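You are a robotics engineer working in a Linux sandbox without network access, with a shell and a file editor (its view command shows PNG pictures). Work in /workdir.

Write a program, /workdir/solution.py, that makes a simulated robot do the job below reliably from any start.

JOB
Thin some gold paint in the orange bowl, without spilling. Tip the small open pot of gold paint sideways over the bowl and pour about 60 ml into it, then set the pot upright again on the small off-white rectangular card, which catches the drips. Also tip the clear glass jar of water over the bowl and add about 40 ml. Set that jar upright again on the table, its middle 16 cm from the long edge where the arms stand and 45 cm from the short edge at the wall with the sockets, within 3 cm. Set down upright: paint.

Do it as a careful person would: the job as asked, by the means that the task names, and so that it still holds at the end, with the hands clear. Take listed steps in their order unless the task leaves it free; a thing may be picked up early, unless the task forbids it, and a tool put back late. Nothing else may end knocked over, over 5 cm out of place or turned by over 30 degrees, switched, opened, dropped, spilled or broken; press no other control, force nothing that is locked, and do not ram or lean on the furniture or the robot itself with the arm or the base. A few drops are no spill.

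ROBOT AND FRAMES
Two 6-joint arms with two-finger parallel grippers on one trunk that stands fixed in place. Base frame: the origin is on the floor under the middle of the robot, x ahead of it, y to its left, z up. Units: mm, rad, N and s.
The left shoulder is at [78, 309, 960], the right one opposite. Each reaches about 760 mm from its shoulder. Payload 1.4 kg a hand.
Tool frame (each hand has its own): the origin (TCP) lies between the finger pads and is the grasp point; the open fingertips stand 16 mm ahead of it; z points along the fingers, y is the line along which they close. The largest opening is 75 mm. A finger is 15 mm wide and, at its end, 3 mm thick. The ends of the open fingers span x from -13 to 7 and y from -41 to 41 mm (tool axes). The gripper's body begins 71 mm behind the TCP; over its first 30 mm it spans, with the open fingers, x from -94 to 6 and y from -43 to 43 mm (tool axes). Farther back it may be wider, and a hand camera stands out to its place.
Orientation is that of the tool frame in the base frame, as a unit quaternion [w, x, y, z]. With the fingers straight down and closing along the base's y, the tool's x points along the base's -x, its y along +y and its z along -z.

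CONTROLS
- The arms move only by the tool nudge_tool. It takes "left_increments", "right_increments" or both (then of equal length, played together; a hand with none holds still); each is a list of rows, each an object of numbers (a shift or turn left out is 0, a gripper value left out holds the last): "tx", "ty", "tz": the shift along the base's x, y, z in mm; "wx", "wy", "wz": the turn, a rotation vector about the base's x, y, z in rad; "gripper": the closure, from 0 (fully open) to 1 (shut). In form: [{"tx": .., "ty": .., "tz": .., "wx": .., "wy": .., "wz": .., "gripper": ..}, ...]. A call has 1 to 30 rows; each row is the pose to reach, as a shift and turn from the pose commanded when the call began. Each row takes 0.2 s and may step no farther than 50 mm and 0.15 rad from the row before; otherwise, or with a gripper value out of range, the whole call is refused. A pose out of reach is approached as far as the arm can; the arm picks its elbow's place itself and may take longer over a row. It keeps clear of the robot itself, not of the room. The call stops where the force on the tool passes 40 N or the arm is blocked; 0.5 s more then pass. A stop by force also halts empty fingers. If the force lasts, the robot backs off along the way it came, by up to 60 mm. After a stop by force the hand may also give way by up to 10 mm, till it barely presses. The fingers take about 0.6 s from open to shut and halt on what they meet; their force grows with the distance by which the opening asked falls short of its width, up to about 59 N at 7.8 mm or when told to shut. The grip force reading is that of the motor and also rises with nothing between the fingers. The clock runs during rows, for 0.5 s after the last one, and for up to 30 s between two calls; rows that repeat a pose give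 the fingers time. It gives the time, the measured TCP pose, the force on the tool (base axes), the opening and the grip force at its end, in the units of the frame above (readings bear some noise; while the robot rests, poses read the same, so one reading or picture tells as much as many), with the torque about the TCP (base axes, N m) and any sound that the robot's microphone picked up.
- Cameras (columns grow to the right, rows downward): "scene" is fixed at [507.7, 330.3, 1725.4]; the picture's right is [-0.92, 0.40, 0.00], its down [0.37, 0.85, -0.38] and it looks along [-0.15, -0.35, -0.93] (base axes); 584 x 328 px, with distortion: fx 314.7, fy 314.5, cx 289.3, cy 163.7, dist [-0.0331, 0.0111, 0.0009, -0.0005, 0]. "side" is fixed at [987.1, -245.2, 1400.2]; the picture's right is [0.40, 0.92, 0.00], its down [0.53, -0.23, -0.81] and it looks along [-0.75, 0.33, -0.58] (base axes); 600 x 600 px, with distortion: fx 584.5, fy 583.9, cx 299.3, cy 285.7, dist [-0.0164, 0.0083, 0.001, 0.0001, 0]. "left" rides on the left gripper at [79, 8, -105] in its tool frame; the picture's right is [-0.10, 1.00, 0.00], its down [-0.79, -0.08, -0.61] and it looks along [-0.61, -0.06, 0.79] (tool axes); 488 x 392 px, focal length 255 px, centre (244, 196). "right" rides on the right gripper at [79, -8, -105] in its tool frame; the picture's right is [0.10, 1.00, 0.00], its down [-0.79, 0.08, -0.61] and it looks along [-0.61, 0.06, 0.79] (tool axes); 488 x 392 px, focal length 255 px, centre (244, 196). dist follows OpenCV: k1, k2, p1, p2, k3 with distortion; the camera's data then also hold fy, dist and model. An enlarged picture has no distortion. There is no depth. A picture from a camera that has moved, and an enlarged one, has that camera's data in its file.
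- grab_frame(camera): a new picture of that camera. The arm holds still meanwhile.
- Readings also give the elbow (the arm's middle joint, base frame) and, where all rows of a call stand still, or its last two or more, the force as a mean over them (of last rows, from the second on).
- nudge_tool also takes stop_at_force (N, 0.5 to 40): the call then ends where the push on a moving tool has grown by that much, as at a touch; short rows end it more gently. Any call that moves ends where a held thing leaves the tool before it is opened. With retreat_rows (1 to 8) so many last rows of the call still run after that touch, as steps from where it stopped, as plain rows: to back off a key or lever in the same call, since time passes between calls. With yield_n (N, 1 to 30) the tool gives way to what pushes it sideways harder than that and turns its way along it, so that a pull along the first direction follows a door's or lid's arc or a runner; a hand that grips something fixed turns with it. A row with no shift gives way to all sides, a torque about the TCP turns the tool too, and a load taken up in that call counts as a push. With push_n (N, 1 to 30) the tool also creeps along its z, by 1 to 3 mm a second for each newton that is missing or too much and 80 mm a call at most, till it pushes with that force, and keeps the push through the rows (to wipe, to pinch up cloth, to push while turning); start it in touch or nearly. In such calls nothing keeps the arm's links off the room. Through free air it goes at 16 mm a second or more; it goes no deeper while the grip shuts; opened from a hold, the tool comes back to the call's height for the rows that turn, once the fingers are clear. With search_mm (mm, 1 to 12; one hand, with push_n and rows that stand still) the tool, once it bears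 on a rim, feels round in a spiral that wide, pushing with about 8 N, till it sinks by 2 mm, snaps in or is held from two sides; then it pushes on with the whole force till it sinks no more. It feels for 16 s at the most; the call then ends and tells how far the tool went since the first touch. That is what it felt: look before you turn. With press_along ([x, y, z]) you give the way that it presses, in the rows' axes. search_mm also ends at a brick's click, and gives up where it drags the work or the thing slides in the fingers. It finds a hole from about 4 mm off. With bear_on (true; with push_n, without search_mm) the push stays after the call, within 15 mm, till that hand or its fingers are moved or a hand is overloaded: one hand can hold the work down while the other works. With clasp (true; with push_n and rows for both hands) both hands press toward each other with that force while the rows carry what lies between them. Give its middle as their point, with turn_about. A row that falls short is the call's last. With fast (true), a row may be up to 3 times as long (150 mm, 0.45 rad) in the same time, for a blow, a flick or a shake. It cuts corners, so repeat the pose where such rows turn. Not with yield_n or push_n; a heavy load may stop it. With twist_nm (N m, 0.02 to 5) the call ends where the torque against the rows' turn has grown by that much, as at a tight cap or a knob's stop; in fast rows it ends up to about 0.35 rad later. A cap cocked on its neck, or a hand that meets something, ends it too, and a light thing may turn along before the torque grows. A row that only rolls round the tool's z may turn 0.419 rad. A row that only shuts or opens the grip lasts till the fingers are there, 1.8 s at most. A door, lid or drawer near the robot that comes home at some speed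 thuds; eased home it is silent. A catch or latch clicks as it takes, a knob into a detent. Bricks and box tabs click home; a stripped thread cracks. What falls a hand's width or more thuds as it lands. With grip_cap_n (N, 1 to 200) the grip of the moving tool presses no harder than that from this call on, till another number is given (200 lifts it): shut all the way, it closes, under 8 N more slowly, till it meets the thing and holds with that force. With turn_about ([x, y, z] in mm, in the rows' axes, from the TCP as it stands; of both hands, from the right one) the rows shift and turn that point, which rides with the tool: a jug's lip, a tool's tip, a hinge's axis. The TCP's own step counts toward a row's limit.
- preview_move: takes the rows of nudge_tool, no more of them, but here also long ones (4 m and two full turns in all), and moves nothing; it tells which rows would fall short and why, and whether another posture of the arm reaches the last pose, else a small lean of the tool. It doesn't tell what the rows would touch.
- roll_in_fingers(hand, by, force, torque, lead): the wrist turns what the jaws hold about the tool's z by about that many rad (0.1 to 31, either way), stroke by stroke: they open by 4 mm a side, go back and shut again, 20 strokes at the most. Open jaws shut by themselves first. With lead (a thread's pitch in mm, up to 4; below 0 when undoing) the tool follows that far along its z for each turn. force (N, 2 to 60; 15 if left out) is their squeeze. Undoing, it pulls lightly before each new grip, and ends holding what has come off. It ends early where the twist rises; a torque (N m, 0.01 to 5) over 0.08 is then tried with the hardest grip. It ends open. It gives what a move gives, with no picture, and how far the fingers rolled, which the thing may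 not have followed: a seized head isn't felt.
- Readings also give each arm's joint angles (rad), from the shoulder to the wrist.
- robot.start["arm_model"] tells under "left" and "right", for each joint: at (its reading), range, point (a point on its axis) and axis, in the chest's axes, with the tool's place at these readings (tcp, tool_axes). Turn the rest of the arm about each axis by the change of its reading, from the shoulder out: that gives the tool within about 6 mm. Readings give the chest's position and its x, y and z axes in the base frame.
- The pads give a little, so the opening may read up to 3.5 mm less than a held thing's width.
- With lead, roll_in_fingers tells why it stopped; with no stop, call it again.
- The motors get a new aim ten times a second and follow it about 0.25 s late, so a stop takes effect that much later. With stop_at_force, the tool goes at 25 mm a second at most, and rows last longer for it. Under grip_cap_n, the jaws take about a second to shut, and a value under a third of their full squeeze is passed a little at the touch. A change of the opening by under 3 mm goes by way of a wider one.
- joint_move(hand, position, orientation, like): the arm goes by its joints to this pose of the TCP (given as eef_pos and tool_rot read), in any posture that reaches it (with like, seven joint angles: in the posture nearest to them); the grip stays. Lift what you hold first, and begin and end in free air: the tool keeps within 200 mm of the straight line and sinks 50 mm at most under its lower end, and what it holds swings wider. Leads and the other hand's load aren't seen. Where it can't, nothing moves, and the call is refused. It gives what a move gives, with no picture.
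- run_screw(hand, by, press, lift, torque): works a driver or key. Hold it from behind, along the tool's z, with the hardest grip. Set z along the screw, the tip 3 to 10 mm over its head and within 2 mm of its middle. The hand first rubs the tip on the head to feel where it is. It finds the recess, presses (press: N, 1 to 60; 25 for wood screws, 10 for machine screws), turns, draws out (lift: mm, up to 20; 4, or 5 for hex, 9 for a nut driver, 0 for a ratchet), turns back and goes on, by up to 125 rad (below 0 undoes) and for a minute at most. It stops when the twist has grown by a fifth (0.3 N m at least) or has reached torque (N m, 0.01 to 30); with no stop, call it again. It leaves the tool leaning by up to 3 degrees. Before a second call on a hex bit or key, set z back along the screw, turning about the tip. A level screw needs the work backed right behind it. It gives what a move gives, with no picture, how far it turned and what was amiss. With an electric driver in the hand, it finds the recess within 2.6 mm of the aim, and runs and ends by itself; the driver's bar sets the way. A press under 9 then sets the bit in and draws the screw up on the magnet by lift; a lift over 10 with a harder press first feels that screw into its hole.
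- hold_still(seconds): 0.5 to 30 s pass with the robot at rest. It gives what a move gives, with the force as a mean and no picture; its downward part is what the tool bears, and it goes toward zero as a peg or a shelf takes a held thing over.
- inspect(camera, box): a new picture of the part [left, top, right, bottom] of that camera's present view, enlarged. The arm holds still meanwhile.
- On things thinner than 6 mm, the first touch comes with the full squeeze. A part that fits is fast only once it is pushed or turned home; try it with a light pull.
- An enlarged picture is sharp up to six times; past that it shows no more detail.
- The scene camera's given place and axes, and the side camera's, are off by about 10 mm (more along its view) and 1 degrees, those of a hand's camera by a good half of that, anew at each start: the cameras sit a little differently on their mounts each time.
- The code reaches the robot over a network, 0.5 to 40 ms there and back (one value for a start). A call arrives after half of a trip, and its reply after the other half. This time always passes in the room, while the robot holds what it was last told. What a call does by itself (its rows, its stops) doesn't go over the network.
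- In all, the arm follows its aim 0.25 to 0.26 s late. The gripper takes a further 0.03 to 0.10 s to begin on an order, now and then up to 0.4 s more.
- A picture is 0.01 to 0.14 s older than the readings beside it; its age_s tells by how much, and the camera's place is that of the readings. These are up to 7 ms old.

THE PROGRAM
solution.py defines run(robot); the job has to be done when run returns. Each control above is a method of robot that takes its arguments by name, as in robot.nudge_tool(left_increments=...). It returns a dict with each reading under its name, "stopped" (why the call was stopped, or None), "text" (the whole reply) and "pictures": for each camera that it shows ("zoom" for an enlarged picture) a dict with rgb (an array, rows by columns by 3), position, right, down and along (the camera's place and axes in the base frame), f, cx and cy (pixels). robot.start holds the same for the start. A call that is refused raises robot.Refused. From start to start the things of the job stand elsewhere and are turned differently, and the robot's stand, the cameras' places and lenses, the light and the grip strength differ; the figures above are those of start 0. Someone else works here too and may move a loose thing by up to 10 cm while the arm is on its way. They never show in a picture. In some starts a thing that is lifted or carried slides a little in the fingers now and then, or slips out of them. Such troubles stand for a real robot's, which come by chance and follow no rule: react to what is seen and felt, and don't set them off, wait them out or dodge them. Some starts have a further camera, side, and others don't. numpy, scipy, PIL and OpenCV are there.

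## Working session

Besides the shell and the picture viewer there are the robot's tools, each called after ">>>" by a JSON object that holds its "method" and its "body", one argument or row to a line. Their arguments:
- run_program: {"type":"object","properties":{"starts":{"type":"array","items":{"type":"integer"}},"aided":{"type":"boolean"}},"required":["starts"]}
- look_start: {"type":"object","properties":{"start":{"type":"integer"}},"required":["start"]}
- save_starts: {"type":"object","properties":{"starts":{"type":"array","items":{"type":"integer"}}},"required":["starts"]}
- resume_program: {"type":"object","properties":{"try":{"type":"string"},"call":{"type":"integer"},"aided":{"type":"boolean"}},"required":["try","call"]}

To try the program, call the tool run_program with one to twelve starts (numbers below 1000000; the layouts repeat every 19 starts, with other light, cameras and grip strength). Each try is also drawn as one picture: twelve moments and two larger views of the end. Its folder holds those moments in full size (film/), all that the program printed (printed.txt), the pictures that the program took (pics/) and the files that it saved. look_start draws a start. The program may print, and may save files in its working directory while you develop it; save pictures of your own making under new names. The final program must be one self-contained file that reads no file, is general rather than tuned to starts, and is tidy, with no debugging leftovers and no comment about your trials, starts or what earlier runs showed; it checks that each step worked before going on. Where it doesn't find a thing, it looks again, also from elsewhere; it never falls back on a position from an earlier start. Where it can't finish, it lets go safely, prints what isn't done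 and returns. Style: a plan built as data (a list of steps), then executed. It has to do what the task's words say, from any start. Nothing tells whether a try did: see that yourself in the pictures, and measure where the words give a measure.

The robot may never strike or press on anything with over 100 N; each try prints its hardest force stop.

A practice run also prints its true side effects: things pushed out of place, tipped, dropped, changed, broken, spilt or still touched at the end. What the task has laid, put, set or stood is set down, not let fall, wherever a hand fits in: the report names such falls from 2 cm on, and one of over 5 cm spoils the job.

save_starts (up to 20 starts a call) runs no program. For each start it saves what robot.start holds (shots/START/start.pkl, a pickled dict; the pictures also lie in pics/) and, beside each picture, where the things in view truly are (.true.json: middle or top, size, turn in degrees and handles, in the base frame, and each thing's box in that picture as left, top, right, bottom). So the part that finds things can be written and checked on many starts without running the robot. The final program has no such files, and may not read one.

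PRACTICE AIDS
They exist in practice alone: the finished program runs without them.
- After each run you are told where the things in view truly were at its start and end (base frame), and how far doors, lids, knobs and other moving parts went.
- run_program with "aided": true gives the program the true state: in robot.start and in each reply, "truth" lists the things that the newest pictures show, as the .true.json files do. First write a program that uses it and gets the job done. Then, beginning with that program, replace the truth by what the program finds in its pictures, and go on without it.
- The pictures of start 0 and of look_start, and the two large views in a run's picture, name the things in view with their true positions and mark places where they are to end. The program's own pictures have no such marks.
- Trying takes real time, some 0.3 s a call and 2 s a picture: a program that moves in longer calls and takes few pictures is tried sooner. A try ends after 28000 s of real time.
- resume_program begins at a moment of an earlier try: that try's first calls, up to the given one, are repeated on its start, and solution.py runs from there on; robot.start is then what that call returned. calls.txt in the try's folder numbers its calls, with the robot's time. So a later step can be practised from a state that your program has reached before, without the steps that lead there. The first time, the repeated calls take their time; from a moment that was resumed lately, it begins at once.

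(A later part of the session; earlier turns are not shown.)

View /workdir/m.png

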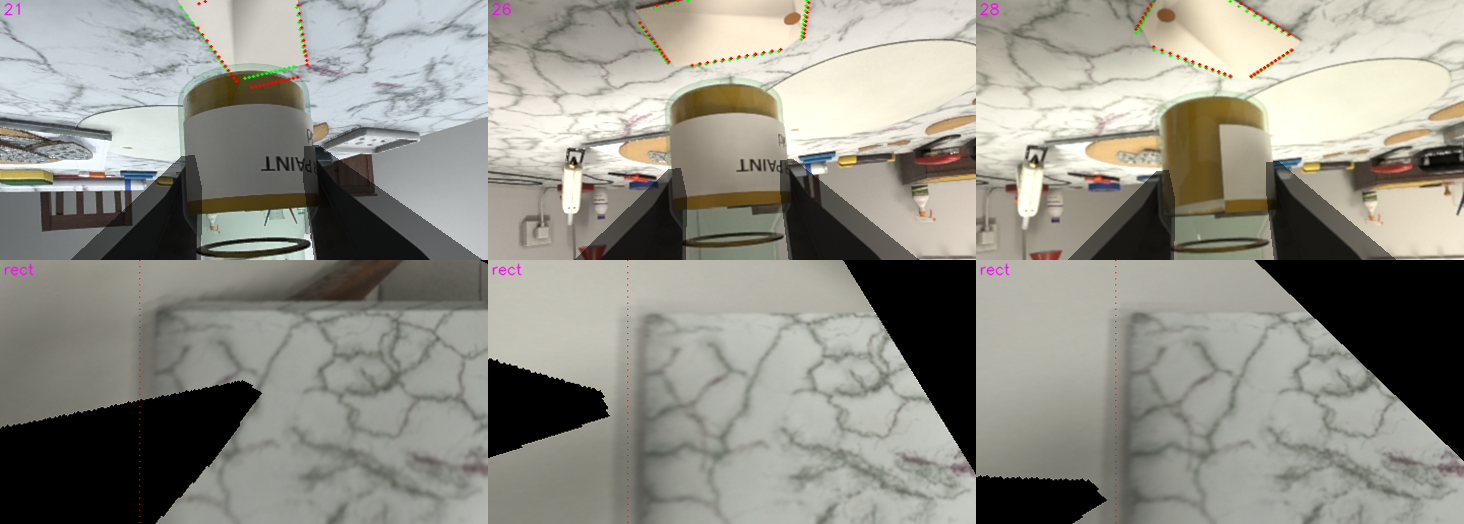

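```bash
cd /workdir/dev; cat mk.sh; wc -l *.py; cat p1_geometry.py p2_find.py
```

```text
#!/bin/bash
cd /workdir/dev; cat p1_geometry.py p2_find.py p3_arm.py p4_room.py p5_job.py > core.py; cat core.py "$@" > ../solution.py; python3 -c "import core" 
    35 bot.py
    26 cam.py
  1115 core.py
    61 d_log.py
    36 kin.py
    28 lg.py
    15 mont.py
   255 p1_geometry.py
   182 p2_find.py
   289 p3_arm.py
   126 p4_room.py
   263 p5_job.py
    74 reg.py
     9 t_18.py
    18 t_col.py
     8 t_e2.py
    27 t_edge.py
    25 t_fit.py
    10 t_lens.py
    16 t_met.py
    17 t_met2.py
    30 t_met3.py
    43 t_plan.py
    22 t_probe.py
    12 t_probe2.py
    15 t_reg.py
    18 t_scene.py
    13 t_tips.py
     9 t_v.py
     7 t_wall.py
    17 x_collect.py
     2 x_dry.py
    83 x_exp1.py
    14 x_probe.py
  2920 total
"""Thin the gold paint: pour 60 ml of paint and 40 ml of water into the orange bowl.

The scene camera gives a top view of the veined table. Each picture from a hand is matched to
that view, which calibrates the arms; all places are given in the frame of that view (mm, rad).
"""
import copy
from dataclasses import dataclass
from typing import NamedTuple

import cv2
import numpy as np
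from scipy.optimize import least_squares
from scipy.spatial.transform import Rotation

TABLE_Z = 750.0
UP = np.array([0.0, 0.0, 1.0])
DEG = np.pi / 180


class Trouble(Exception):
    """A step did not work."""


# ---------------------------------------------------------------- geometry

def rotation(vector):
    return cv2.Rodrigues(np.asarray(vector, float))[0]


def rotation_vector(matrix):
    return Rotation.from_matrix(matrix).as_rotvec()


def heading(angle):
    return np.array([np.cos(angle), np.sin(angle), 0.0])


def bearing(vector):
    return np.arctan2(vector[1], vector[0])


def at_height(place, height):
    return np.array([place[0], place[1], TABLE_Z + height])


def unit_circle(count):
    angles = np.linspace(0, 2 * np.pi, count, endpoint=False)
    return np.c_[np.cos(angles), np.sin(angles), np.zeros(count)]


class Pose(NamedTuple):
    p: np.ndarray
    R: np.ndarray

    def __matmul__(self, other):
        return Pose(self.p + self.R @ other.p, self.R @ other.R)

    def inverse(self):
        return Pose(-self.R.T @ self.p, self.R.T)

    def apply(self, points):
        return np.asarray(points) @ self.R.T + self.p

    def shifted(self, shift):
        return Pose(self.p + shift, self.R)

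    def offset_to(self, other):
        """Shift and turn, in the outer axes, that take this pose to the other."""
        return np.r_[other.p - self.p, rotation_vector(other.R @ self.R.T)]

    def moved(self, offset):
        return Pose(self.p + offset[:3], rotation(offset[3:]) @ self.R)


def hand_axes(azimuth, pitch):
    """Tool axes with the fingers closing level, leaning by pitch from straight down toward azimuth."""
    return rotation(azimuth * UP) @ rotation([0, -pitch, 0]) @ np.diag([-1.0, 1.0, -1.0])


def eased(count):
    """Fractions of a move, row by row, with a soft start and end."""
    return 0.5 - 0.5 * np.cos(np.pi * np.arange(1, count + 1) / count)


# ---------------------------------------------------------------- pictures

class View:
    """A picture with its camera."""

    def __init__(self, picture):
        self.rgb = np.ascontiguousarray(picture["rgb"], np.uint8)
        u, _, vt = np.linalg.svd(np.array([picture["right"], picture["down"], picture["along"]], float).T)
        self.pose = Pose(np.array(picture["position"], float), u @ vt)
        self.f = picture["f"]
        self.K = np.array([[self.f, 0, picture["cx"] - 0.5],
                           [0, picture.get("fy", self.f), picture["cy"] - 0.5], [0, 0, 1.0]])
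        self.dist = np.array(picture.get("dist", np.zeros(5)), float)
        self.size = np.array(self.rgb.shape[1::-1])
        self.free = np.ones(self.rgb.shape[:2], bool)

    def placed(self, pose):
        view = copy.copy(self)
        view.pose = pose
        return view

    def project(self, points):
        """Pixels of the points; those behind the camera land far outside the picture."""
        local = (np.asarray(points, float) - self.pose.p) @ self.pose.R
        depth = np.maximum(local[..., 2], 1e-3)
        x, y = (local[..., 0] / depth).clip(-9, 9), (local[..., 1] / depth).clip(-9, 9)
        if self.dist.any():
            k1, k2, p1, p2, k3 = self.dist
            r2 = np.minimum(x * x + y * y, 3)
            gain = 1 + r2 * (k1 + r2 * (k2 + r2 * k3))
            x, y = (x * gain + 2 * p1 * x * y + p2 * (r2 + 2 * x * x),
                    y * gain + p1 * (r2 + 2 * y * y) + 2 * p2 * x * y)
        return np.stack([self.K[0, 0] * x + self.K[0, 2], self.K[1, 1] * y + self.K[1, 2]], -1)

    def on_table(self, pixels):
        flat = cv2.undistortPoints(np.asarray(pixels, float).reshape(-1, 1, 2), self.K, self.dist).reshape(-1, 2)
        rays = np.c_[flat, np.ones(len(flat))] @ self.pose.R.T
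        return self.pose.p + rays * (TABLE_Z - self.pose.p[2]) / np.minimum(rays[:, 2:], -1e-3)

    def sees(self, pixels):
        inside = ((pixels > 2) & (pixels < self.size - 3)).all(-1)
        index = np.where(inside[..., None], pixels, 0).round().astype(int)
        return inside & self.free[index[..., 1], index[..., 0]]


def sample(image, pixels):
    """Bilinear values of the image at an array of pixels of any shape."""
    flat = np.asarray(pixels, np.float32).reshape(-1, 2)
    padded = np.zeros((-(-len(flat) // 1024) * 1024, 2), np.float32)
    padded[:len(flat)] = flat
    values = cv2.remap(image, padded.reshape(-1, 1024, 2), None, cv2.INTER_LINEAR, borderMode=cv2.BORDER_REPLICATE)
    return values.reshape(len(padded), -1)[:len(flat)].reshape(pixels.shape[:-1] + image.shape[2:])


def blur(image, sigma):
    return cv2.GaussianBlur(np.asarray(image, np.float32), (0, 0), sigma)


def plane_grid(corner, shape, height=0.0, step=1.0):
    x, y = np.meshgrid(corner[0] + step * np.arange(shape[0]), corner[1] + step * np.arange(shape[1]), indexing="ij")
    return np.stack([x, y, np.full_like(x, TABLE_Z + height)], -1)


def veins(rgb, valid):
    """The fine pattern of a surface, without its shading."""
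    weight = valid.astype(np.float32)
    grey = np.log(rgb.astype(np.float32).mean(-1) + 12) * weight

    def mean(image, sigma):
        return blur(image, sigma) / np.maximum(blur(weight, sigma), 1e-3)

    detail = (mean(grey, 1.2) - mean(grey, 7)) * weight
    return np.clip(detail / (np.sqrt(mean(detail ** 2, 14)) + 0.02), -2.5, 2.5)


def top_view(whole, parts):
    """One sharp picture of the table, as if taken straight down, from enlarged parts of a whole one."""
    grid = plane_grid(TableMap.CORNER, TableMap.SHAPE)
    coarse = sample(whole.rgb, whole.project(grid)).astype(np.float32)
    total, weights = 0.01 * coarse, np.full(TableMap.SHAPE, 0.01, np.float32)
    for part in parts:
        pixels = part.project(grid)
        weight = np.minimum(pixels, part.size - 1 - pixels).min(-1).clip(0, 25).astype(np.float32)
        if weight.any():
            fine = sample(part.rgb, pixels).astype(np.float32)
            exposure = blur(coarse * weight[..., None], 40) / (blur(fine * weight[..., None], 40) + 1e-3)
            total += weight[..., None] * fine * exposure
            weights += weight
    eye = whole.pose.p
    cy, cx = eye[:2] - TableMap.CORNER + 0.5
    top = View(dict(rgb=(total / weights[..., None]).clip(0, 255), position=eye, right=[0, 1, 0], down=[1, 0, 0],
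                    along=[0, 0, -1], f=eye[2] - TABLE_Z, cx=cx, cy=cy))
    top.free = weights > 1
    return top


class TableMap:
    """A top view of the table at 1 mm a pixel, against which pictures are placed."""

    CORNER, SHAPE = np.array([200.0, -900.0]), (680, 1560)
    PATCH = 16

    def __init__(self, top):
        self.known = top.free
        self.pattern = veins(top.rgb, top.free)

    def _usable(self, view, grid):
        pixels = view.project(grid)
        grain = ((grid - view.pose.p) ** 2).sum(-1) / max(view.pose.p[2] - TABLE_Z, 1) / view.f
        return pixels, view.sees(pixels) & (grain < 3.5)

    def _matches(self, view, reach):
        """Pairs of a place on the table and the pixel that shows it."""
        half, places, spots = self.PATCH, [], []
        known = self.known[::8, ::8]
        rows, columns = np.nonzero(self._usable(view, plane_grid(self.CORNER, known.shape, step=8))[1] & known)
        if len(rows) < 40:
            return np.zeros((0, 3)), np.zeros((0, 2))
        first = 8 * np.array([rows.min(), columns.min()])
        shape = 8 * np.array([rows.max(), columns.max()]) - first + 1
        pixels, valid = self._usable(view, plane_grid(self.CORNER + first, shape))
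        rgb = sample(view.rgb, pixels)
        valid &= rgb.min(-1) > 0.45 * np.percentile(rgb.min(-1)[valid], 75)
        pattern = veins(rgb, valid)
        stride = int(np.clip(np.sqrt(valid.sum() / 300), 8, 24))
        for i in range(half, shape[0] - half, stride):
            for j in range(half, shape[1] - half, stride):
                patch = np.s_[i - half:i + half + 1, j - half:j + half + 1]
                if valid[patch].mean() < 0.85 or pattern[patch].std() < 0.3:
                    continue
                low = np.maximum(first + (i, j) - half - reach, 0)
                high = first + (i, j) + half + reach + 1
                fit = cv2.matchTemplate(self.pattern[low[0]:high[0], low[1]:high[1]], pattern[patch],
                                        cv2.TM_CCOEFF_NORMED)
                _, best, _, (b, a) = cv2.minMaxLoc(fit)
                if best > 0.55 and 0 < a < fit.shape[0] - 1 and 0 < b < fit.shape[1] - 1:
                    peak = (a + vertex(fit[a - 1:a + 2, b]), b + vertex(fit[a, b - 1:b + 2]))
                    places.append(at_height(self.CORNER + low + peak + half, 0))
                    spots.append(pixels[i, j])
        return np.reshape(places, (-1, 3)), np.reshape(spots, (-1, 2))

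    def locate(self, view, rough):
        """The pose from which the picture was taken and its covariance, or None."""
        offset = np.zeros(6)
        for reach, tolerance in ((70, 3.5), (14, 1.8), (5, 1.0))[0 if rough else 1:]:
            current = view.placed(view.pose.moved(offset))
            places, spots = self._matches(current, reach)
            if len(places) < 12:
                return None
            _, agree = cv2.findHomography(current.on_table(spots)[:, :2], places[:, :2], cv2.RANSAC, tolerance,
                                          maxIters=5000)
            if agree is None or agree.sum() < 12:
                return None
            places, spots = places[agree.ravel() > 0], spots[agree.ravel() > 0]

            def misfit(x):
                seen = view.placed(view.pose.moved(x)).on_table(spots)
                return np.r_[(seen - places)[:, :2].ravel(), x[:3] / 30, x[3:] / 0.15]

            fit = least_squares(misfit, offset, loss="soft_l1", x_scale=[1] * 3 + [0.005] * 3)
            offset = fit.x
        if np.std(fit.fun[:-6]) > 0.7:
            return None
        return view.pose.moved(offset), np.linalg.inv(fit.jac.T @ fit.jac)


def vertex(three):
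    """Where the parabola through three values peaks, from the middle one."""
    bend = three[0] - 2 * three[1] + three[2]
    return 0.5 * (three[0] - three[2]) / bend if bend < -1e-9 else 0.0



# ---------------------------------------------------------------- finding things

class Ring(NamedTuple):
    """A level circle on a thing: an edge, or a stripe of half width band. Only its near arc may show."""
    height: float
    radius: float
    band: float = 0.0
    arc: float = np.pi

    def lines(self, eye):
        angles = bearing(eye) + np.linspace(-self.arc, self.arc, int(13 * self.arc))
        return [np.c_[self.radius * np.cos(angles), self.radius * np.sin(angles), np.full(len(angles), self.height)]]


class Wall(NamedTuple):
    """An upright round wall, which shows as two straight lines."""
    low: float
    high: float
    radius: float
    band: float = 0.0

    def lines(self, eye):
        half = np.arccos(self.radius / max(np.hypot(*eye[:2]), self.radius))
        heights = np.linspace(self.low, self.high, 11)[:, None] * UP
        return [self.radius * heading(bearing(eye) + side * half) + heights for side in (-1, 1)]


class Sheet(NamedTuple):
    """A level rectangle."""
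    height: float
    length: float
    width: float
    band: float = 0.0

    def lines(self, eye):
        corners = np.array([[1, 1, 2], [-1, 1, 2], [-1, -1, 2], [1, -1, 2]]) * [self.length, self.width, self.height] / 2
        return [np.linspace(a, b, 17)[2:-2] for a, b in zip(corners, np.roll(corners, 1, 0))]


class Thing(NamedTuple):
    """The size and looks of a thing. Its colour, given with its spread, fills the first of its parts."""
    name: str
    radius: float
    height: float
    colour: tuple
    parts: tuple
    yaws: tuple = (0.0,)

    def hull(self, margin=0.0):
        rim = (self.radius + margin) * unit_circle(12)
        return np.vstack([rim + height * UP for height in (-margin, self.height / 2, self.height + margin)])


BOWL = Thing("bowl", 59.5, 51, ((0.50, 0.60), (0.12, 0.25)), (Ring(51, 58.3),))
POT = Thing("paint pot", 30, 86, ((0.25, 1.05), (0.09, 0.25)),
            (Ring(50, 26.5), Ring(70, 23.5, 1.2), Ring(3, 27, arc=1.3), Wall(3, 50, 27.5)))
JAR = Thing("water jar", 36, 90, ((-0.06, 0.0), (0.03, 0.035)),
            (Ring(41.6, 32.5), Ring(88, 31.3, 1.8), Ring(0.5, 35, arc=1.3), Wall(5, 75, 36)))
CARD = Thing("card", 70, 3, ((0.05, 0.07), (0.018, 0.03)), (Sheet(3, 120, 72),), tuple(np.arange(12) * 15 * DEG))


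class Sighting(NamedTuple):
    pose: Pose
    score: float


def likeness(view, thing):
    """How near each pixel is to the thing's colour, 0 to 1, with the table taken as grey."""
    shade = blur(np.log(view.rgb + 12.0), 1.0)
    chroma = shade[..., :2] - shade[..., 1:]
    light = np.where(view.free, view.rgb.min(-1), 0)
    chroma -= np.median(chroma[light >= np.percentile(light[view.free], 65)], 0)
    colour, spread = thing.colour
    return np.exp(-0.5 * (((chroma - colour) / spread) ** 2).sum(-1)).astype(np.float32)


def outline(thing, pose, eye):
    """The short pieces of line that the thing shows to the eye: their middles, spans and bands."""
    pieces = []
    for part in thing.parts:
        for line in part.lines(pose.inverse().apply(eye)):
            line = pose.apply(line)
            pieces.append(np.c_[(line[1:] + line[:-1]) / 2, line[1:] - line[:-1], np.full(len(line) - 1, part.band)])
    pieces = np.vstack(pieces)
    return pieces[:, :3], pieces[:, 3:6], pieces[:, 6]


def outline_scores(view, shade, thing, pose, offsets, softness):
    """How well the picture shows the thing's outline, 0 to 1, for each offset from the pose."""
    middles, spans, bands = outline(thing, pose, view.pose.p)
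    along = view.project(middles + spans / 2) - view.project(middles - spans / 2)
    lengths = np.linalg.norm(along, axis=-1)
    scale = view.f / np.linalg.norm(middles - view.pose.p, axis=-1)
    along *= (np.maximum(1.0, scale * np.maximum(1.6 * bands, softness)) / (lengths + 1e-6))[:, None]
    across = along[:, ::-1] * [1, -1]
    turns = Rotation.from_rotvec(offsets[:, 3:]).as_matrix()
    pivot = pose.apply(thing.height / 2 * UP)
    pixels = view.project((middles - pivot) @ turns.transpose(0, 2, 1) + pivot + offsets[:, None, :3])
    middle, left, right, ahead, behind = (sample(shade, pixels + step) for step in (0, across, -across, along, -along))
    edge = np.linalg.norm(left - right, axis=-1)
    stripe = np.sqrt(np.maximum(0, ((middle - left) * (middle - right)).sum(-1))) - 0.25 * edge
    contrast = np.maximum(0, np.where(bands > 0, stripe, edge) - 0.7 * np.linalg.norm(ahead - behind, axis=-1))
    shown = view.sees(pixels) * lengths
    return (shown * contrast / (contrast + 0.08)).sum(1) / np.maximum(shown.sum(1), 0.45 * lengths.sum())


def fit(view, thing, pose, freedoms, reach):
    """The pose that best explains the picture, within reach along the freedoms (rows of shift and turn)."""
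    raw = np.log(view.rgb + 12.0)
    scale = view.f / np.linalg.norm(pose.p - view.pose.p)
    for step, count in ((1.5, int(reach / 1.5)), (0.6, 3), (0.2, 3)):
        grid = np.mgrid[(slice(-count, count + 1),) * len(freedoms)].reshape(len(freedoms), -1).T
        offsets = step * grid @ freedoms
        softness = max(0.7 * step, 0.5)
        scores = outline_scores(view, blur(raw, max(0.6, 0.7 * softness * scale)), thing, pose, offsets, softness)
        middle = Pose(thing.height / 2 * UP, np.eye(3))
        pose = (pose @ middle).moved(offsets[scores.argmax()]) @ middle.inverse()
    return Sighting(pose, scores.max())


def on_table(thing):
    """The freedoms of a thing that stands on the table."""
    return np.diag([1, 1, 0, 0, 0, 0.02])[[0, 1, 5] if len(thing.yaws) > 1 else [0, 1]]


def colour_scores(view, like, thing, centres, yaw):
    """How much more of the thing's colour there is inside its first part than around it, at each centre."""
    rim = np.vstack(thing.parts[0].lines(np.ones(3)))[::2] @ rotation(yaw * UP).T
    shares = []
    for size in (0.8, 1.35):
        pixels = view.project(centres[:, None] + rim * [size, size, 1])
        shown = view.sees(pixels)
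        shares.append((sample(like, pixels) * shown).sum(1) / np.maximum(shown.sum(1), 0.5 * len(rim)))
    return shares[0] - shares[1]


def search(view, thing, centres):
    """The likeliest pose of the thing, standing near one of the centres, or None."""
    like = likeness(view, thing)
    centres = centres[sample(blur(like, 8), view.project(centres + thing.parts[0].height * UP)) > 0.03]
    if not len(centres):
        return None
    scores = np.array([colour_scores(view, like, thing, centres, yaw) for yaw in thing.yaws])
    best, found = 0.17, None
    for _ in range(3):
        turn, index = np.unravel_index(scores.argmax(), scores.shape)
        if scores[turn, index] < 0.2:
            break
        sighting = fit(view, thing, Pose(centres[index], rotation(thing.yaws[turn] * UP)), on_table(thing), 10)
        if sighting.score > 0.4 and sighting.score * scores[turn, index] > best:
            best, found = sighting.score * scores[turn, index], sighting.pose
        scores[:, np.linalg.norm(centres - centres[index], axis=1) < 30] = 0
    return found


class Edge(NamedTuple):
    point: np.ndarray
    inward: np.ndarray


def table_edge(view, near, inward, reach, length, turns):
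    """The straight line at which the table's veins end, within reach of a point, or None."""
    shade = blur(np.log(view.rgb.mean(-1) + 12), 1.0)
    depths, strip = np.arange(-reach, reach), 30
    best, edge = 0.22, None
    for turn in turns:
        normal = rotation(turn * UP) @ inward
        along = np.arange(-length / 2, length / 2, 2)[:, None] * np.cross(UP, normal)
        pixels = view.project(near + depths[:, None, None] * normal + along)
        grey, shown = sample(shade, pixels), view.sees(pixels)
        count = np.where(shown.mean(1) > 0.3, shown.sum(1), np.nan)
        veined = ((cv2.morphologyEx(grey, cv2.MORPH_BLACKHAT, np.ones((1, 7))) > 0.07) * shown).sum(1) / count
        step = np.abs(cv2.blur(np.roll(grey, 2, 0) - np.roll(grey, -2, 0), (15, 1)))
        straight = (step / (step + 0.05) * shown).sum(1) / count
        means = np.convolve(veined, np.ones(strip) / strip, "valid")
        inner, outer = means[strip:-1], means[:-strip - 1]
        scores = np.nan_to_num(straight[strip:-strip] * inner / (inner + outer + 0.05))
        if scores.max() > best:
            best, edge = scores.max(), Edge(near + depths[scores.argmax() + strip] * normal, normal)
    return edge
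```

```bash
cd /workdir/dev; cat p3_arm.py
```

```text
# ---------------------------------------------------------------- the arms

class Chain:
    """The kinematics of one arm, in the base frame."""

    JOINTS = [0, 1, 3, 4, 5, 6]
    STIFFNESS = np.array([80e3, 80e3, 80e3, 20e3, 20e3, 20e3])

    def __init__(self, start, side):
        model = start["arm_model"][side]
        chest = Pose(np.array(start["chest position"]), np.array(start["chest axes"]).T)
        self.home = np.array(model["at"])[self.JOINTS]
        self.low, self.high = np.array(model["range"])[self.JOINTS].T
        self.points = chest.apply(np.array(model["point"])[self.JOINTS])
        axes = np.array(model["axis"])[self.JOINTS] @ chest.R.T
        self.axes = axes / np.linalg.norm(axes, axis=1)[:, None]
        self.tool = chest @ Pose(np.array(model["tcp"]), Rotation.from_matrix(np.array(model["tool_axes"]).T).as_matrix())

    def _walk(self, joints):
        link, points, axes = Pose(np.zeros(3), np.eye(3)), [], []
        for point, axis, angle in zip(self.points, self.axes, joints - self.home):
            points.append(link.apply(point))
            axes.append(link.R @ axis)
            turn = rotation(axis * angle)
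            link = link @ Pose(point - turn @ point, turn)
        return link @ self.tool, np.array(points), np.array(axes)

    def forward(self, joints):
        return self._walk(joints)[0]

    def inverse(self, pose, joints):
        """The joint angles for the pose that are nearest to the given ones, or None."""
        weights = np.array([1, 1, 1, 200, 200, 200.0])
        for _ in range(30):
            now, points, axes = self._walk(joints)
            error = now.offset_to(pose) * weights
            if np.linalg.norm(error) < 0.1:
                return joints
            jacobian = np.c_[np.cross(axes, now.p - points), axes].T * weights[:, None]
            step = np.linalg.solve(jacobian.T @ jacobian + 25 * np.eye(6), jacobian.T @ error)
            joints = np.clip(joints + step * min(1, 0.5 / np.abs(step).max()), self.low, self.high)
        return None

    def sag(self, joints, weight):
        """How far the soft joints give under a weight in the hand."""
        pose, points, axes = self._walk(joints)
        return -weight * np.cross(axes, pose.p - points)[:, 2] / self.STIFFNESS

    def margin(self, joints):
        return np.minimum(joints - self.low, self.high - joints).min()


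class Calibration:
    """A Kalman filter for the map's place and scale, the joints' offsets and the cameras' mounts."""

    PIVOT = np.array([450.0, 0.0, TABLE_Z])
    JOINTS = {"left": slice(7, 13), "right": slice(19, 25)}
    MOUNT = {"left": slice(13, 19), "right": slice(25, 31)}

    def __init__(self):
        arm = [0.025, 0.012, 0.015, 0.045, 0.04, 0.04] + [5.0, 4.0, 8.0] + [0.007] * 3
        self.spread = np.array([20, 20, 1.5, 0.004, 0.006, 0.02, 0.012] + 2 * arm)
        self.state = np.zeros(len(self.spread))
        self.covariance = np.diag(self.spread ** 2)

    def to_map(self, pose, state):
        turn = rotation(state[3:6])
        return Pose(self.PIVOT + state[:3] + (1 + state[6]) * turn @ (pose.p - self.PIVOT), turn @ pose.R)

    def to_base(self, pose):
        turn = rotation(self.state[3:6]).T
        return Pose(self.PIVOT + turn @ (pose.p - self.PIVOT - self.state[:3]) / (1 + self.state[6]), turn @ pose.R)

    def loosen(self, side, angle):
        index = np.arange(len(self.state))[self.JOINTS[side]]
        self.covariance[index, index] += angle ** 2

    def absorb(self, misfit, noise):
        """Take in a measurement, given by its misfit for a state; refuse one that is far off."""
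        base = misfit(self.state)
        slope = np.array([(misfit(self.state + step) - base) / step.sum() for step in np.diag(self.spread / 100)]).T
        spread = slope @ self.covariance @ slope.T + noise
        if base @ np.linalg.solve(spread, base) > 80:
            return False
        gain = self.covariance @ slope.T @ np.linalg.inv(spread)
        self.state = self.state - gain @ base
        self.covariance = self.covariance - gain @ spread @ gain.T
        return True


class Load(NamedTuple):
    """A thing in the hand, with its pose in the tool's frame."""
    thing: Thing
    pose: Pose


class Arm:
    """One arm with its camera, moved by poses in the map's frame."""

    FINGERTIPS = np.array([[5.5, -39.1, 16.0], [5.5, 39.1, 16.0]])
    FINGER = np.array([[7, -1, 19], [7, 6, 19], [-12, -1, 17], [7, 35, -58], [7, 35, -80], [-55, -2, -60.0]])
    RAIL = np.array([[7, -75, -59], [7, 75, -59], [20, -75, -100], [20, 75, -100.0]])
    ROW_TIME = 0.2

    def __init__(self, robot, side, calibration):
        self.robot, self.side, self.calibration = robot, side, calibration
        self.chain = Chain(robot.start, side)
        self.foot = at_height(self.chain.points[0], 0)
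        self.reply = robot.start
        self.aim = self._read_pose()
        self.target = self.joints
        self.trim = np.zeros(6)
        self.weight = 0.0
        self.load = None
        self.first_view = View(robot.start["pictures"][side])
        self.lens = self.aim.inverse() @ self.first_view.pose
        self.backdrop = self.first_view.rgb.max(-1)
        self.placed_views = 0
        self.knows_fingertips = False

    def read(self, name):
        return self.reply[f"{self.side}_{name}"]

    def _read_pose(self):
        w, x, y, z = self.read("tool_rot")
        return Pose(np.array(self.read("eef_pos")), Rotation.from_quat([x, y, z, w]).as_matrix())

    @property
    def joints(self):
        return np.array(self.read("joint angles"))[Chain.JOINTS]

    @property
    def joint_offsets(self):
        return self.calibration.state[Calibration.JOINTS[self.side]]

    def _true(self, pose, state):
        bent = self.chain.forward(self.joints + state[Calibration.JOINTS[self.side]])
        return self.calibration.to_map(bent @ self.chain.forward(self.joints).inverse() @ pose, state)

    def _mount_error(self, state):
        error = state[Calibration.MOUNT[self.side]]
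        return Pose(error[:3], rotation(error[3:]))

    @property
    def pose(self):
        return self._true(self._read_pose(), self.calibration.state)

    @property
    def mount(self):
        return self.lens @ self._mount_error(self.calibration.state)

    def grips(self, thing):
        return abs(self.read("finger_gap") - 2 * thing.radius + 2) < 6 and self.read("grasp_force") > 15

    def solve(self, poses):
        """The joint readings that go with a run of poses, or None if one is out of reach."""
        joints, path = self.joints + self.joint_offsets, []
        for pose in poses:
            joints = self.chain.inverse(self.calibration.to_base(pose), joints)
            if joints is None:
                return None
            path.append(joints - self.joint_offsets)
        return path

    def _aim(self, joints, weight):
        return self.chain.forward(joints + self.trim - self.chain.sag(joints, weight))

    def _nudge(self, aims, **extra):
        names = ("tx", "ty", "tz", "wx", "wy", "wz")
        rows = [dict(zip(names, map(float, self.aim.offset_to(aim))), **extra) for aim in aims]
        self.reply = self.robot.nudge_tool(**{f"{self.side}_increments": rows})
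        self.aim = aims[-1]
        if self.reply["stopped"] or "out of reach" in self.reply["text"]:
            self.target = self.joints
            self.aim = self._aim(self.target, self.weight)
            raise Trouble(f"the {self.side} arm stopped short: {self.reply['stopped'] or 'out of reach'}")

    def follow_joints(self, path, weight=None):
        """Run through joint readings, one a row, while the weight allowed for passes to a new one."""
        weights = np.linspace(self.weight, self.weight if weight is None else weight, len(path) + 1)[1:]
        aims = [self._aim(joints, borne) for joints, borne in zip(path, weights)]
        self.target, self.weight = path[-1], weights[-1]
        for first in range(0, len(aims), 30):
            self._nudge(aims[first:first + 30])

    def follow(self, poses, weight=None):
        path = self.solve(poses)
        if path is None:
            raise Trouble(f"the {self.side} arm cannot reach a pose")
        self.follow_joints(path + path[-1:], weight)

    def between(self, start, goal, speed=130.0, spin=0.4):
        """Rows from one pose to another, swinging about the arm's foot."""
        swing = bearing(goal.p - self.foot) - bearing(start.p - self.foot)

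        def swung(pose, angle):
            turn = rotation(angle * UP)
            return Pose(self.foot + turn @ (pose.p - self.foot), turn @ pose.R)

        def at(part):
            return swung(start.moved(offset * part), swing * part)

        offset = start.offset_to(swung(goal, -swing))
        paces = 20 * np.array([at(part).offset_to(at(part + 0.05)) for part in (0, 0.5, 0.95)])
        seconds = max(np.linalg.norm(paces[:, :3], axis=1).max() / speed, np.linalg.norm(paces[:, 3:], axis=1).max() / spin)
        return [at(part) for part in eased(max(2, int(np.ceil(seconds / self.ROW_TIME))))]

    def go(self, goal, speed=130.0):
        self.follow(self.between(self.pose, goal, speed))

    def make_up_lag(self, share):
        """Lead the coming moves by a share of what the joints lag behind now."""
        self.trim = np.clip(self.trim + share * (self.target - self.joints), -2.5 * DEG, 2.5 * DEG)

    def bear(self, weight):
        self.follow_joints([self.target] * 4, weight)

    def grip(self, closure):
        self._nudge([self.aim] * 3, gripper=closure)

    def wait(self, seconds):
        self.reply = self.robot.hold_still(seconds=seconds)

    def _hidden(self, hulls):
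        """The pixels that these hulls, given in the tool's frame, cover in the hand's picture."""
        view = self.first_view.placed(self.mount)
        hidden = np.zeros(view.free.shape, np.uint8)
        for hull in hulls:
            cv2.fillConvexPoly(hidden, cv2.convexHull(view.project(hull).round().astype(np.int32)), 1)
        return hidden > 0

    def past_load(self, view):
        """The view without what the held thing hides."""
        if self.load is None:
            return view
        view = view.placed(view.pose)
        view.free = view.free & ~self._hidden([self.load.pose.apply(self.load.thing.hull(2))])
        return view

    def look(self, table):
        """A picture from the hand, placed on the map; it also refines the calibration."""
        raw = View(self.robot.grab_frame(camera=self.side)["pictures"][self.side])
        if not self.knows_fingertips and self.read("finger_gap") > 74:
            self.backdrop = np.maximum(self.backdrop, raw.rgb.max(-1))
            self.knows_fingertips = self.placed_views > 0 and self._find_fingertips()
        finger = self.FINGER + [0, self.read("finger_gap") / 2, 0]
        raw.free = ~self._hidden([finger, finger * [1, -1, 1], self.RAIL])

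        def expected(state):
            return self._true(raw.pose @ self._mount_error(state), state)

        self.calibration.loosen(self.side, 0.1 * DEG)
        for rough in (False, True)[self.placed_views < 2:]:
            found = table.locate(self.past_load(raw).placed(expected(self.calibration.state)), rough)
            if found is not None:
                pose, covariance = found
                noise = 2 * covariance + np.diag([0.6] * 3 + [0.15 * DEG] * 3) ** 2
                if self.calibration.absorb(lambda state: expected(state).offset_to(pose), noise):
                    self.placed_views += 1
                    break
        return raw.placed(expected(self.calibration.state))

    def _find_fingertips(self):
        """Fix the camera's mount from where the open fingertips show."""

        def expected(state):
            return self.first_view.placed(self.lens @ self._mount_error(state)).project(self.FINGERTIPS)

        tips = [fingertip(self.backdrop, guess) for guess in expected(self.calibration.state)]
        if any(tip is None for tip in tips):
            return False
        return self.calibration.absorb(lambda state: (expected(state) - tips).ravel(), np.diag([0.7, 1.2] * 2) ** 2)


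def fingertip(brightness, guess):
    """The topmost pixel of the dark finger near the guess, or None."""
    u, v = guess.round().astype(int)
    window = brightness[v - 26:v + 38, u - 30:u + 30].astype(np.float32)
    dark, light = np.percentile(window[-8:], 15), np.median(window[:15])
    _, labels = cv2.connectedComponents((window < (dark + light) / 2).astype(np.uint8), connectivity=4)
    if light < 2 * dark or not labels[-1].any():
        return None
    rows, columns = np.nonzero(labels == np.bincount(labels[-1][labels[-1] > 0]).argmax())
    top = rows < rows.min() + 5
    if rows.min() == 0 or top.sum() > 40:
        return None
    return np.array([columns[top].mean() + u - 30, rows.min() + v - 26.5])
```

```bash
cd /workdir/dev; cat p4_room.py
```

```text
# ---------------------------------------------------------------- choosing poses

GRASP = Pose(44 * UP, hand_axes(0, 48 * DEG))
CARRY_HEIGHT = 80.0


def standing(place, azimuth, height=0.0):
    return Pose(at_height(place, height), rotation(azimuth * UP))


def backed(pose, distance):
    return pose.shifted(-distance * pose.R[:, 2])


class Room:
    """What is known of the table and the things on it, and how much room they leave a hand."""

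    HAND = np.array([[0, 39, 14, 8], [-8, 42, -15, 14], [-15, 47, -40, 20], [-15, 55, -65, 22], [-60, 50, -66, 18]])
    HAND = np.vstack([HAND, HAND * [1, -1, 1, 1],
                      [[-44, 0, -85, 45], [-44, 0, -130, 42], [-44, 0, -185, 48], [84, 0, -112, 27]]])
    CAMERA = HAND[-1, :3]
    BEAM_EDGE, BEAM_ROOM, SHOULDER_ROOM = np.array([135.0, 860.0]), 52.0, 95.0

    def __init__(self):
        self.places = {}
        self.front = None
        self.wall = None

    def spots(self, near=None, reach=0.0):
        """Places where a thing may stand, all or those within reach of a place."""
        spots = plane_grid(TableMap.CORNER, np.array(TableMap.SHAPE) // 4, step=4).reshape(-1, 3)
        depth = (spots - self.front.point) @ self.front.inward
        spots = spots[(depth > 5) & (depth < 400)]
        return spots if near is None else spots[np.linalg.norm(spots - at_height(near, 0), axis=1) < reach]

    @staticmethod
    def balls(arm, pose):
        """Centres and radii of balls that cover the hand and what it holds."""
        held = np.zeros((0, 3)) if arm.load is None else arm.load.pose.apply(arm.load.thing.hull())
        return pose.apply(np.vstack([Room.HAND[:, :3], held])), np.r_[Room.HAND[:, 3], np.zeros(len(held))]

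    def clearance(self, arm, pose, joints, spared):
        """The least room that the arm has at this pose: to things, the wall, the robot's body and its joints' ends."""
        camera = arm.chain.forward(joints).apply(self.CAMERA)
        gaps = [2 + 200 * max(arm.chain.margin(joints), 0),
                np.linalg.norm(np.maximum(camera[[0, 2]] - self.BEAM_EDGE, 0)) - self.BEAM_ROOM,
                np.linalg.norm((camera - arm.foot)[:2]) - self.SHOULDER_ROOM]
        centres, radii = self.balls(arm, pose)
        if self.wall is not None:
            gaps.append(((centres - self.wall.point) @ self.wall.inward - radii).min())
        for thing, place in self.places.items():
            if thing not in spared:
                aside = np.linalg.norm((centres - place.p)[:, :2], axis=1) - thing.radius
                above = centres[:, 2] - TABLE_Z - thing.height
                gaps.append((np.hypot(aside.clip(0), above.clip(0)) - radii).min())
        return min(gaps)

    def choose(self, arm, options, spared=()):
        """Of the options, each a choice, its poses and its price, the choice that is roomiest for its price."""
        best, least = None, np.inf
        for choice, poses, price in sorted(options, key=lambda option: option[2]):
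            path = arm.solve(poses) if price < least else None
            if path is not None:
                room = min(self.clearance(arm, pose, joints, (CARD, *spared)) for pose, joints in zip(poses, path))
                if room > 1 and np.exp(-room / 15) + price < least:
                    best, least = choice, np.exp(-room / 15) + price
        if best is None:
            raise Trouble(f"the {arm.side} arm has no room")
        return best

    def route(self, arm, goal, spared=()):
        """Rows to the goal: straight there, or up, across and down."""
        start = arm.pose
        options = []
        for price, extra in ((0, None), (0.03, 0), (0.06, 35), (0.09, 75)):
            corners = [start, goal]
            if extra is not None:
                top = max(start.p[2], goal.p[2]) + extra
                corners[1:1] = [end.shifted((top - end.p[2]) * UP) for end in corners if top > end.p[2] + 1]
            rows = [row for a, b in zip(corners, corners[1:]) for row in arm.between(a, b)]
            options.append((rows, [row for row in rows if np.linalg.norm(row.p - start.p) > 15] or rows[-1:], price))
        return self.choose(arm, options, spared)

    def overlook(self, arm, place):
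        """A pose from which the empty hand's camera looks down on the place, clear of the fingers."""
        options = []
        for pitch in (0, 9, 18, 28, 38):
            for turn in (0, -25, 25):
                axes = hand_axes(bearing(place - arm.foot) + turn * DEG, pitch * DEG)
                pose = Pose(at_height(place, 40) - axes @ (arm.lens.p + 285 * np.array([-0.34, 0, 0.94])), axes)
                options.append((pose, [pose], abs(pitch - 16) / 150 + abs(turn) / 250))
        return self.choose(arm, options)

    def grasp_azimuth(self, arm, vessel, place, grasp):
        """The side from which the hand best takes the vessel at a place, or leaves it there."""
        options = []
        for turn in range(-80, 81, 8):
            azimuth = bearing(place - arm.foot) + turn * DEG
            pose = standing(place, azimuth) @ grasp
            poses = [backed(pose, 75).shifted(50 * UP), backed(pose, 75), backed(pose, 35), pose,
                     pose.shifted(CARRY_HEIGHT * UP)]
            options.append((azimuth, poses, 0.25 * (turn * DEG) ** 2))
        return self.choose(arm, options, (vessel,))

    def tipped(self, arm, pouring, stance, tilt):
        """The tool's pose with the held vessel's lip over the bowl, tipped by tilt."""
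        azimuth, aside = stance
        toward = heading(azimuth + aside)
        axes = rotation(tilt * np.cross(UP, toward)) @ rotation(azimuth * UP)
        lip = axes @ (pouring.lip * heading(aside) + arm.load.thing.height * UP)
        pose = Pose(self.places[BOWL].p + pouring.lead * toward - lip, axes) @ arm.load.pose.inverse()
        centres, radii = self.balls(arm, pose)
        room = np.interp(tilt, [0, 40 * DEG], [CARRY_HEIGHT - BOWL.height, 13])
        return pose.shifted((TABLE_Z + BOWL.height + room - (centres[:, 2] - radii).min()) * UP)

    def stance(self, arm, pouring, tilt):
        """The hand's azimuth for a pour, and how far aside from that the vessel tips."""
        options = []
        for turn in range(-60, 61, 12):
            for aside in (-90, -78, -66, -54, 54, 66, 78, 90):
                stance = bearing(self.places[BOWL].p - arm.foot) + turn * DEG, aside * DEG
                poses = [self.tipped(arm, pouring, stance, part * tilt) for part in (0, 0.4, 0.75, 1.05)]
                options.append((stance, poses, 0.2 * (turn * DEG) ** 2 + 0.3 * ((abs(aside) - 54) * DEG) ** 2))
        return self.choose(arm, options, (BOWL,))
```

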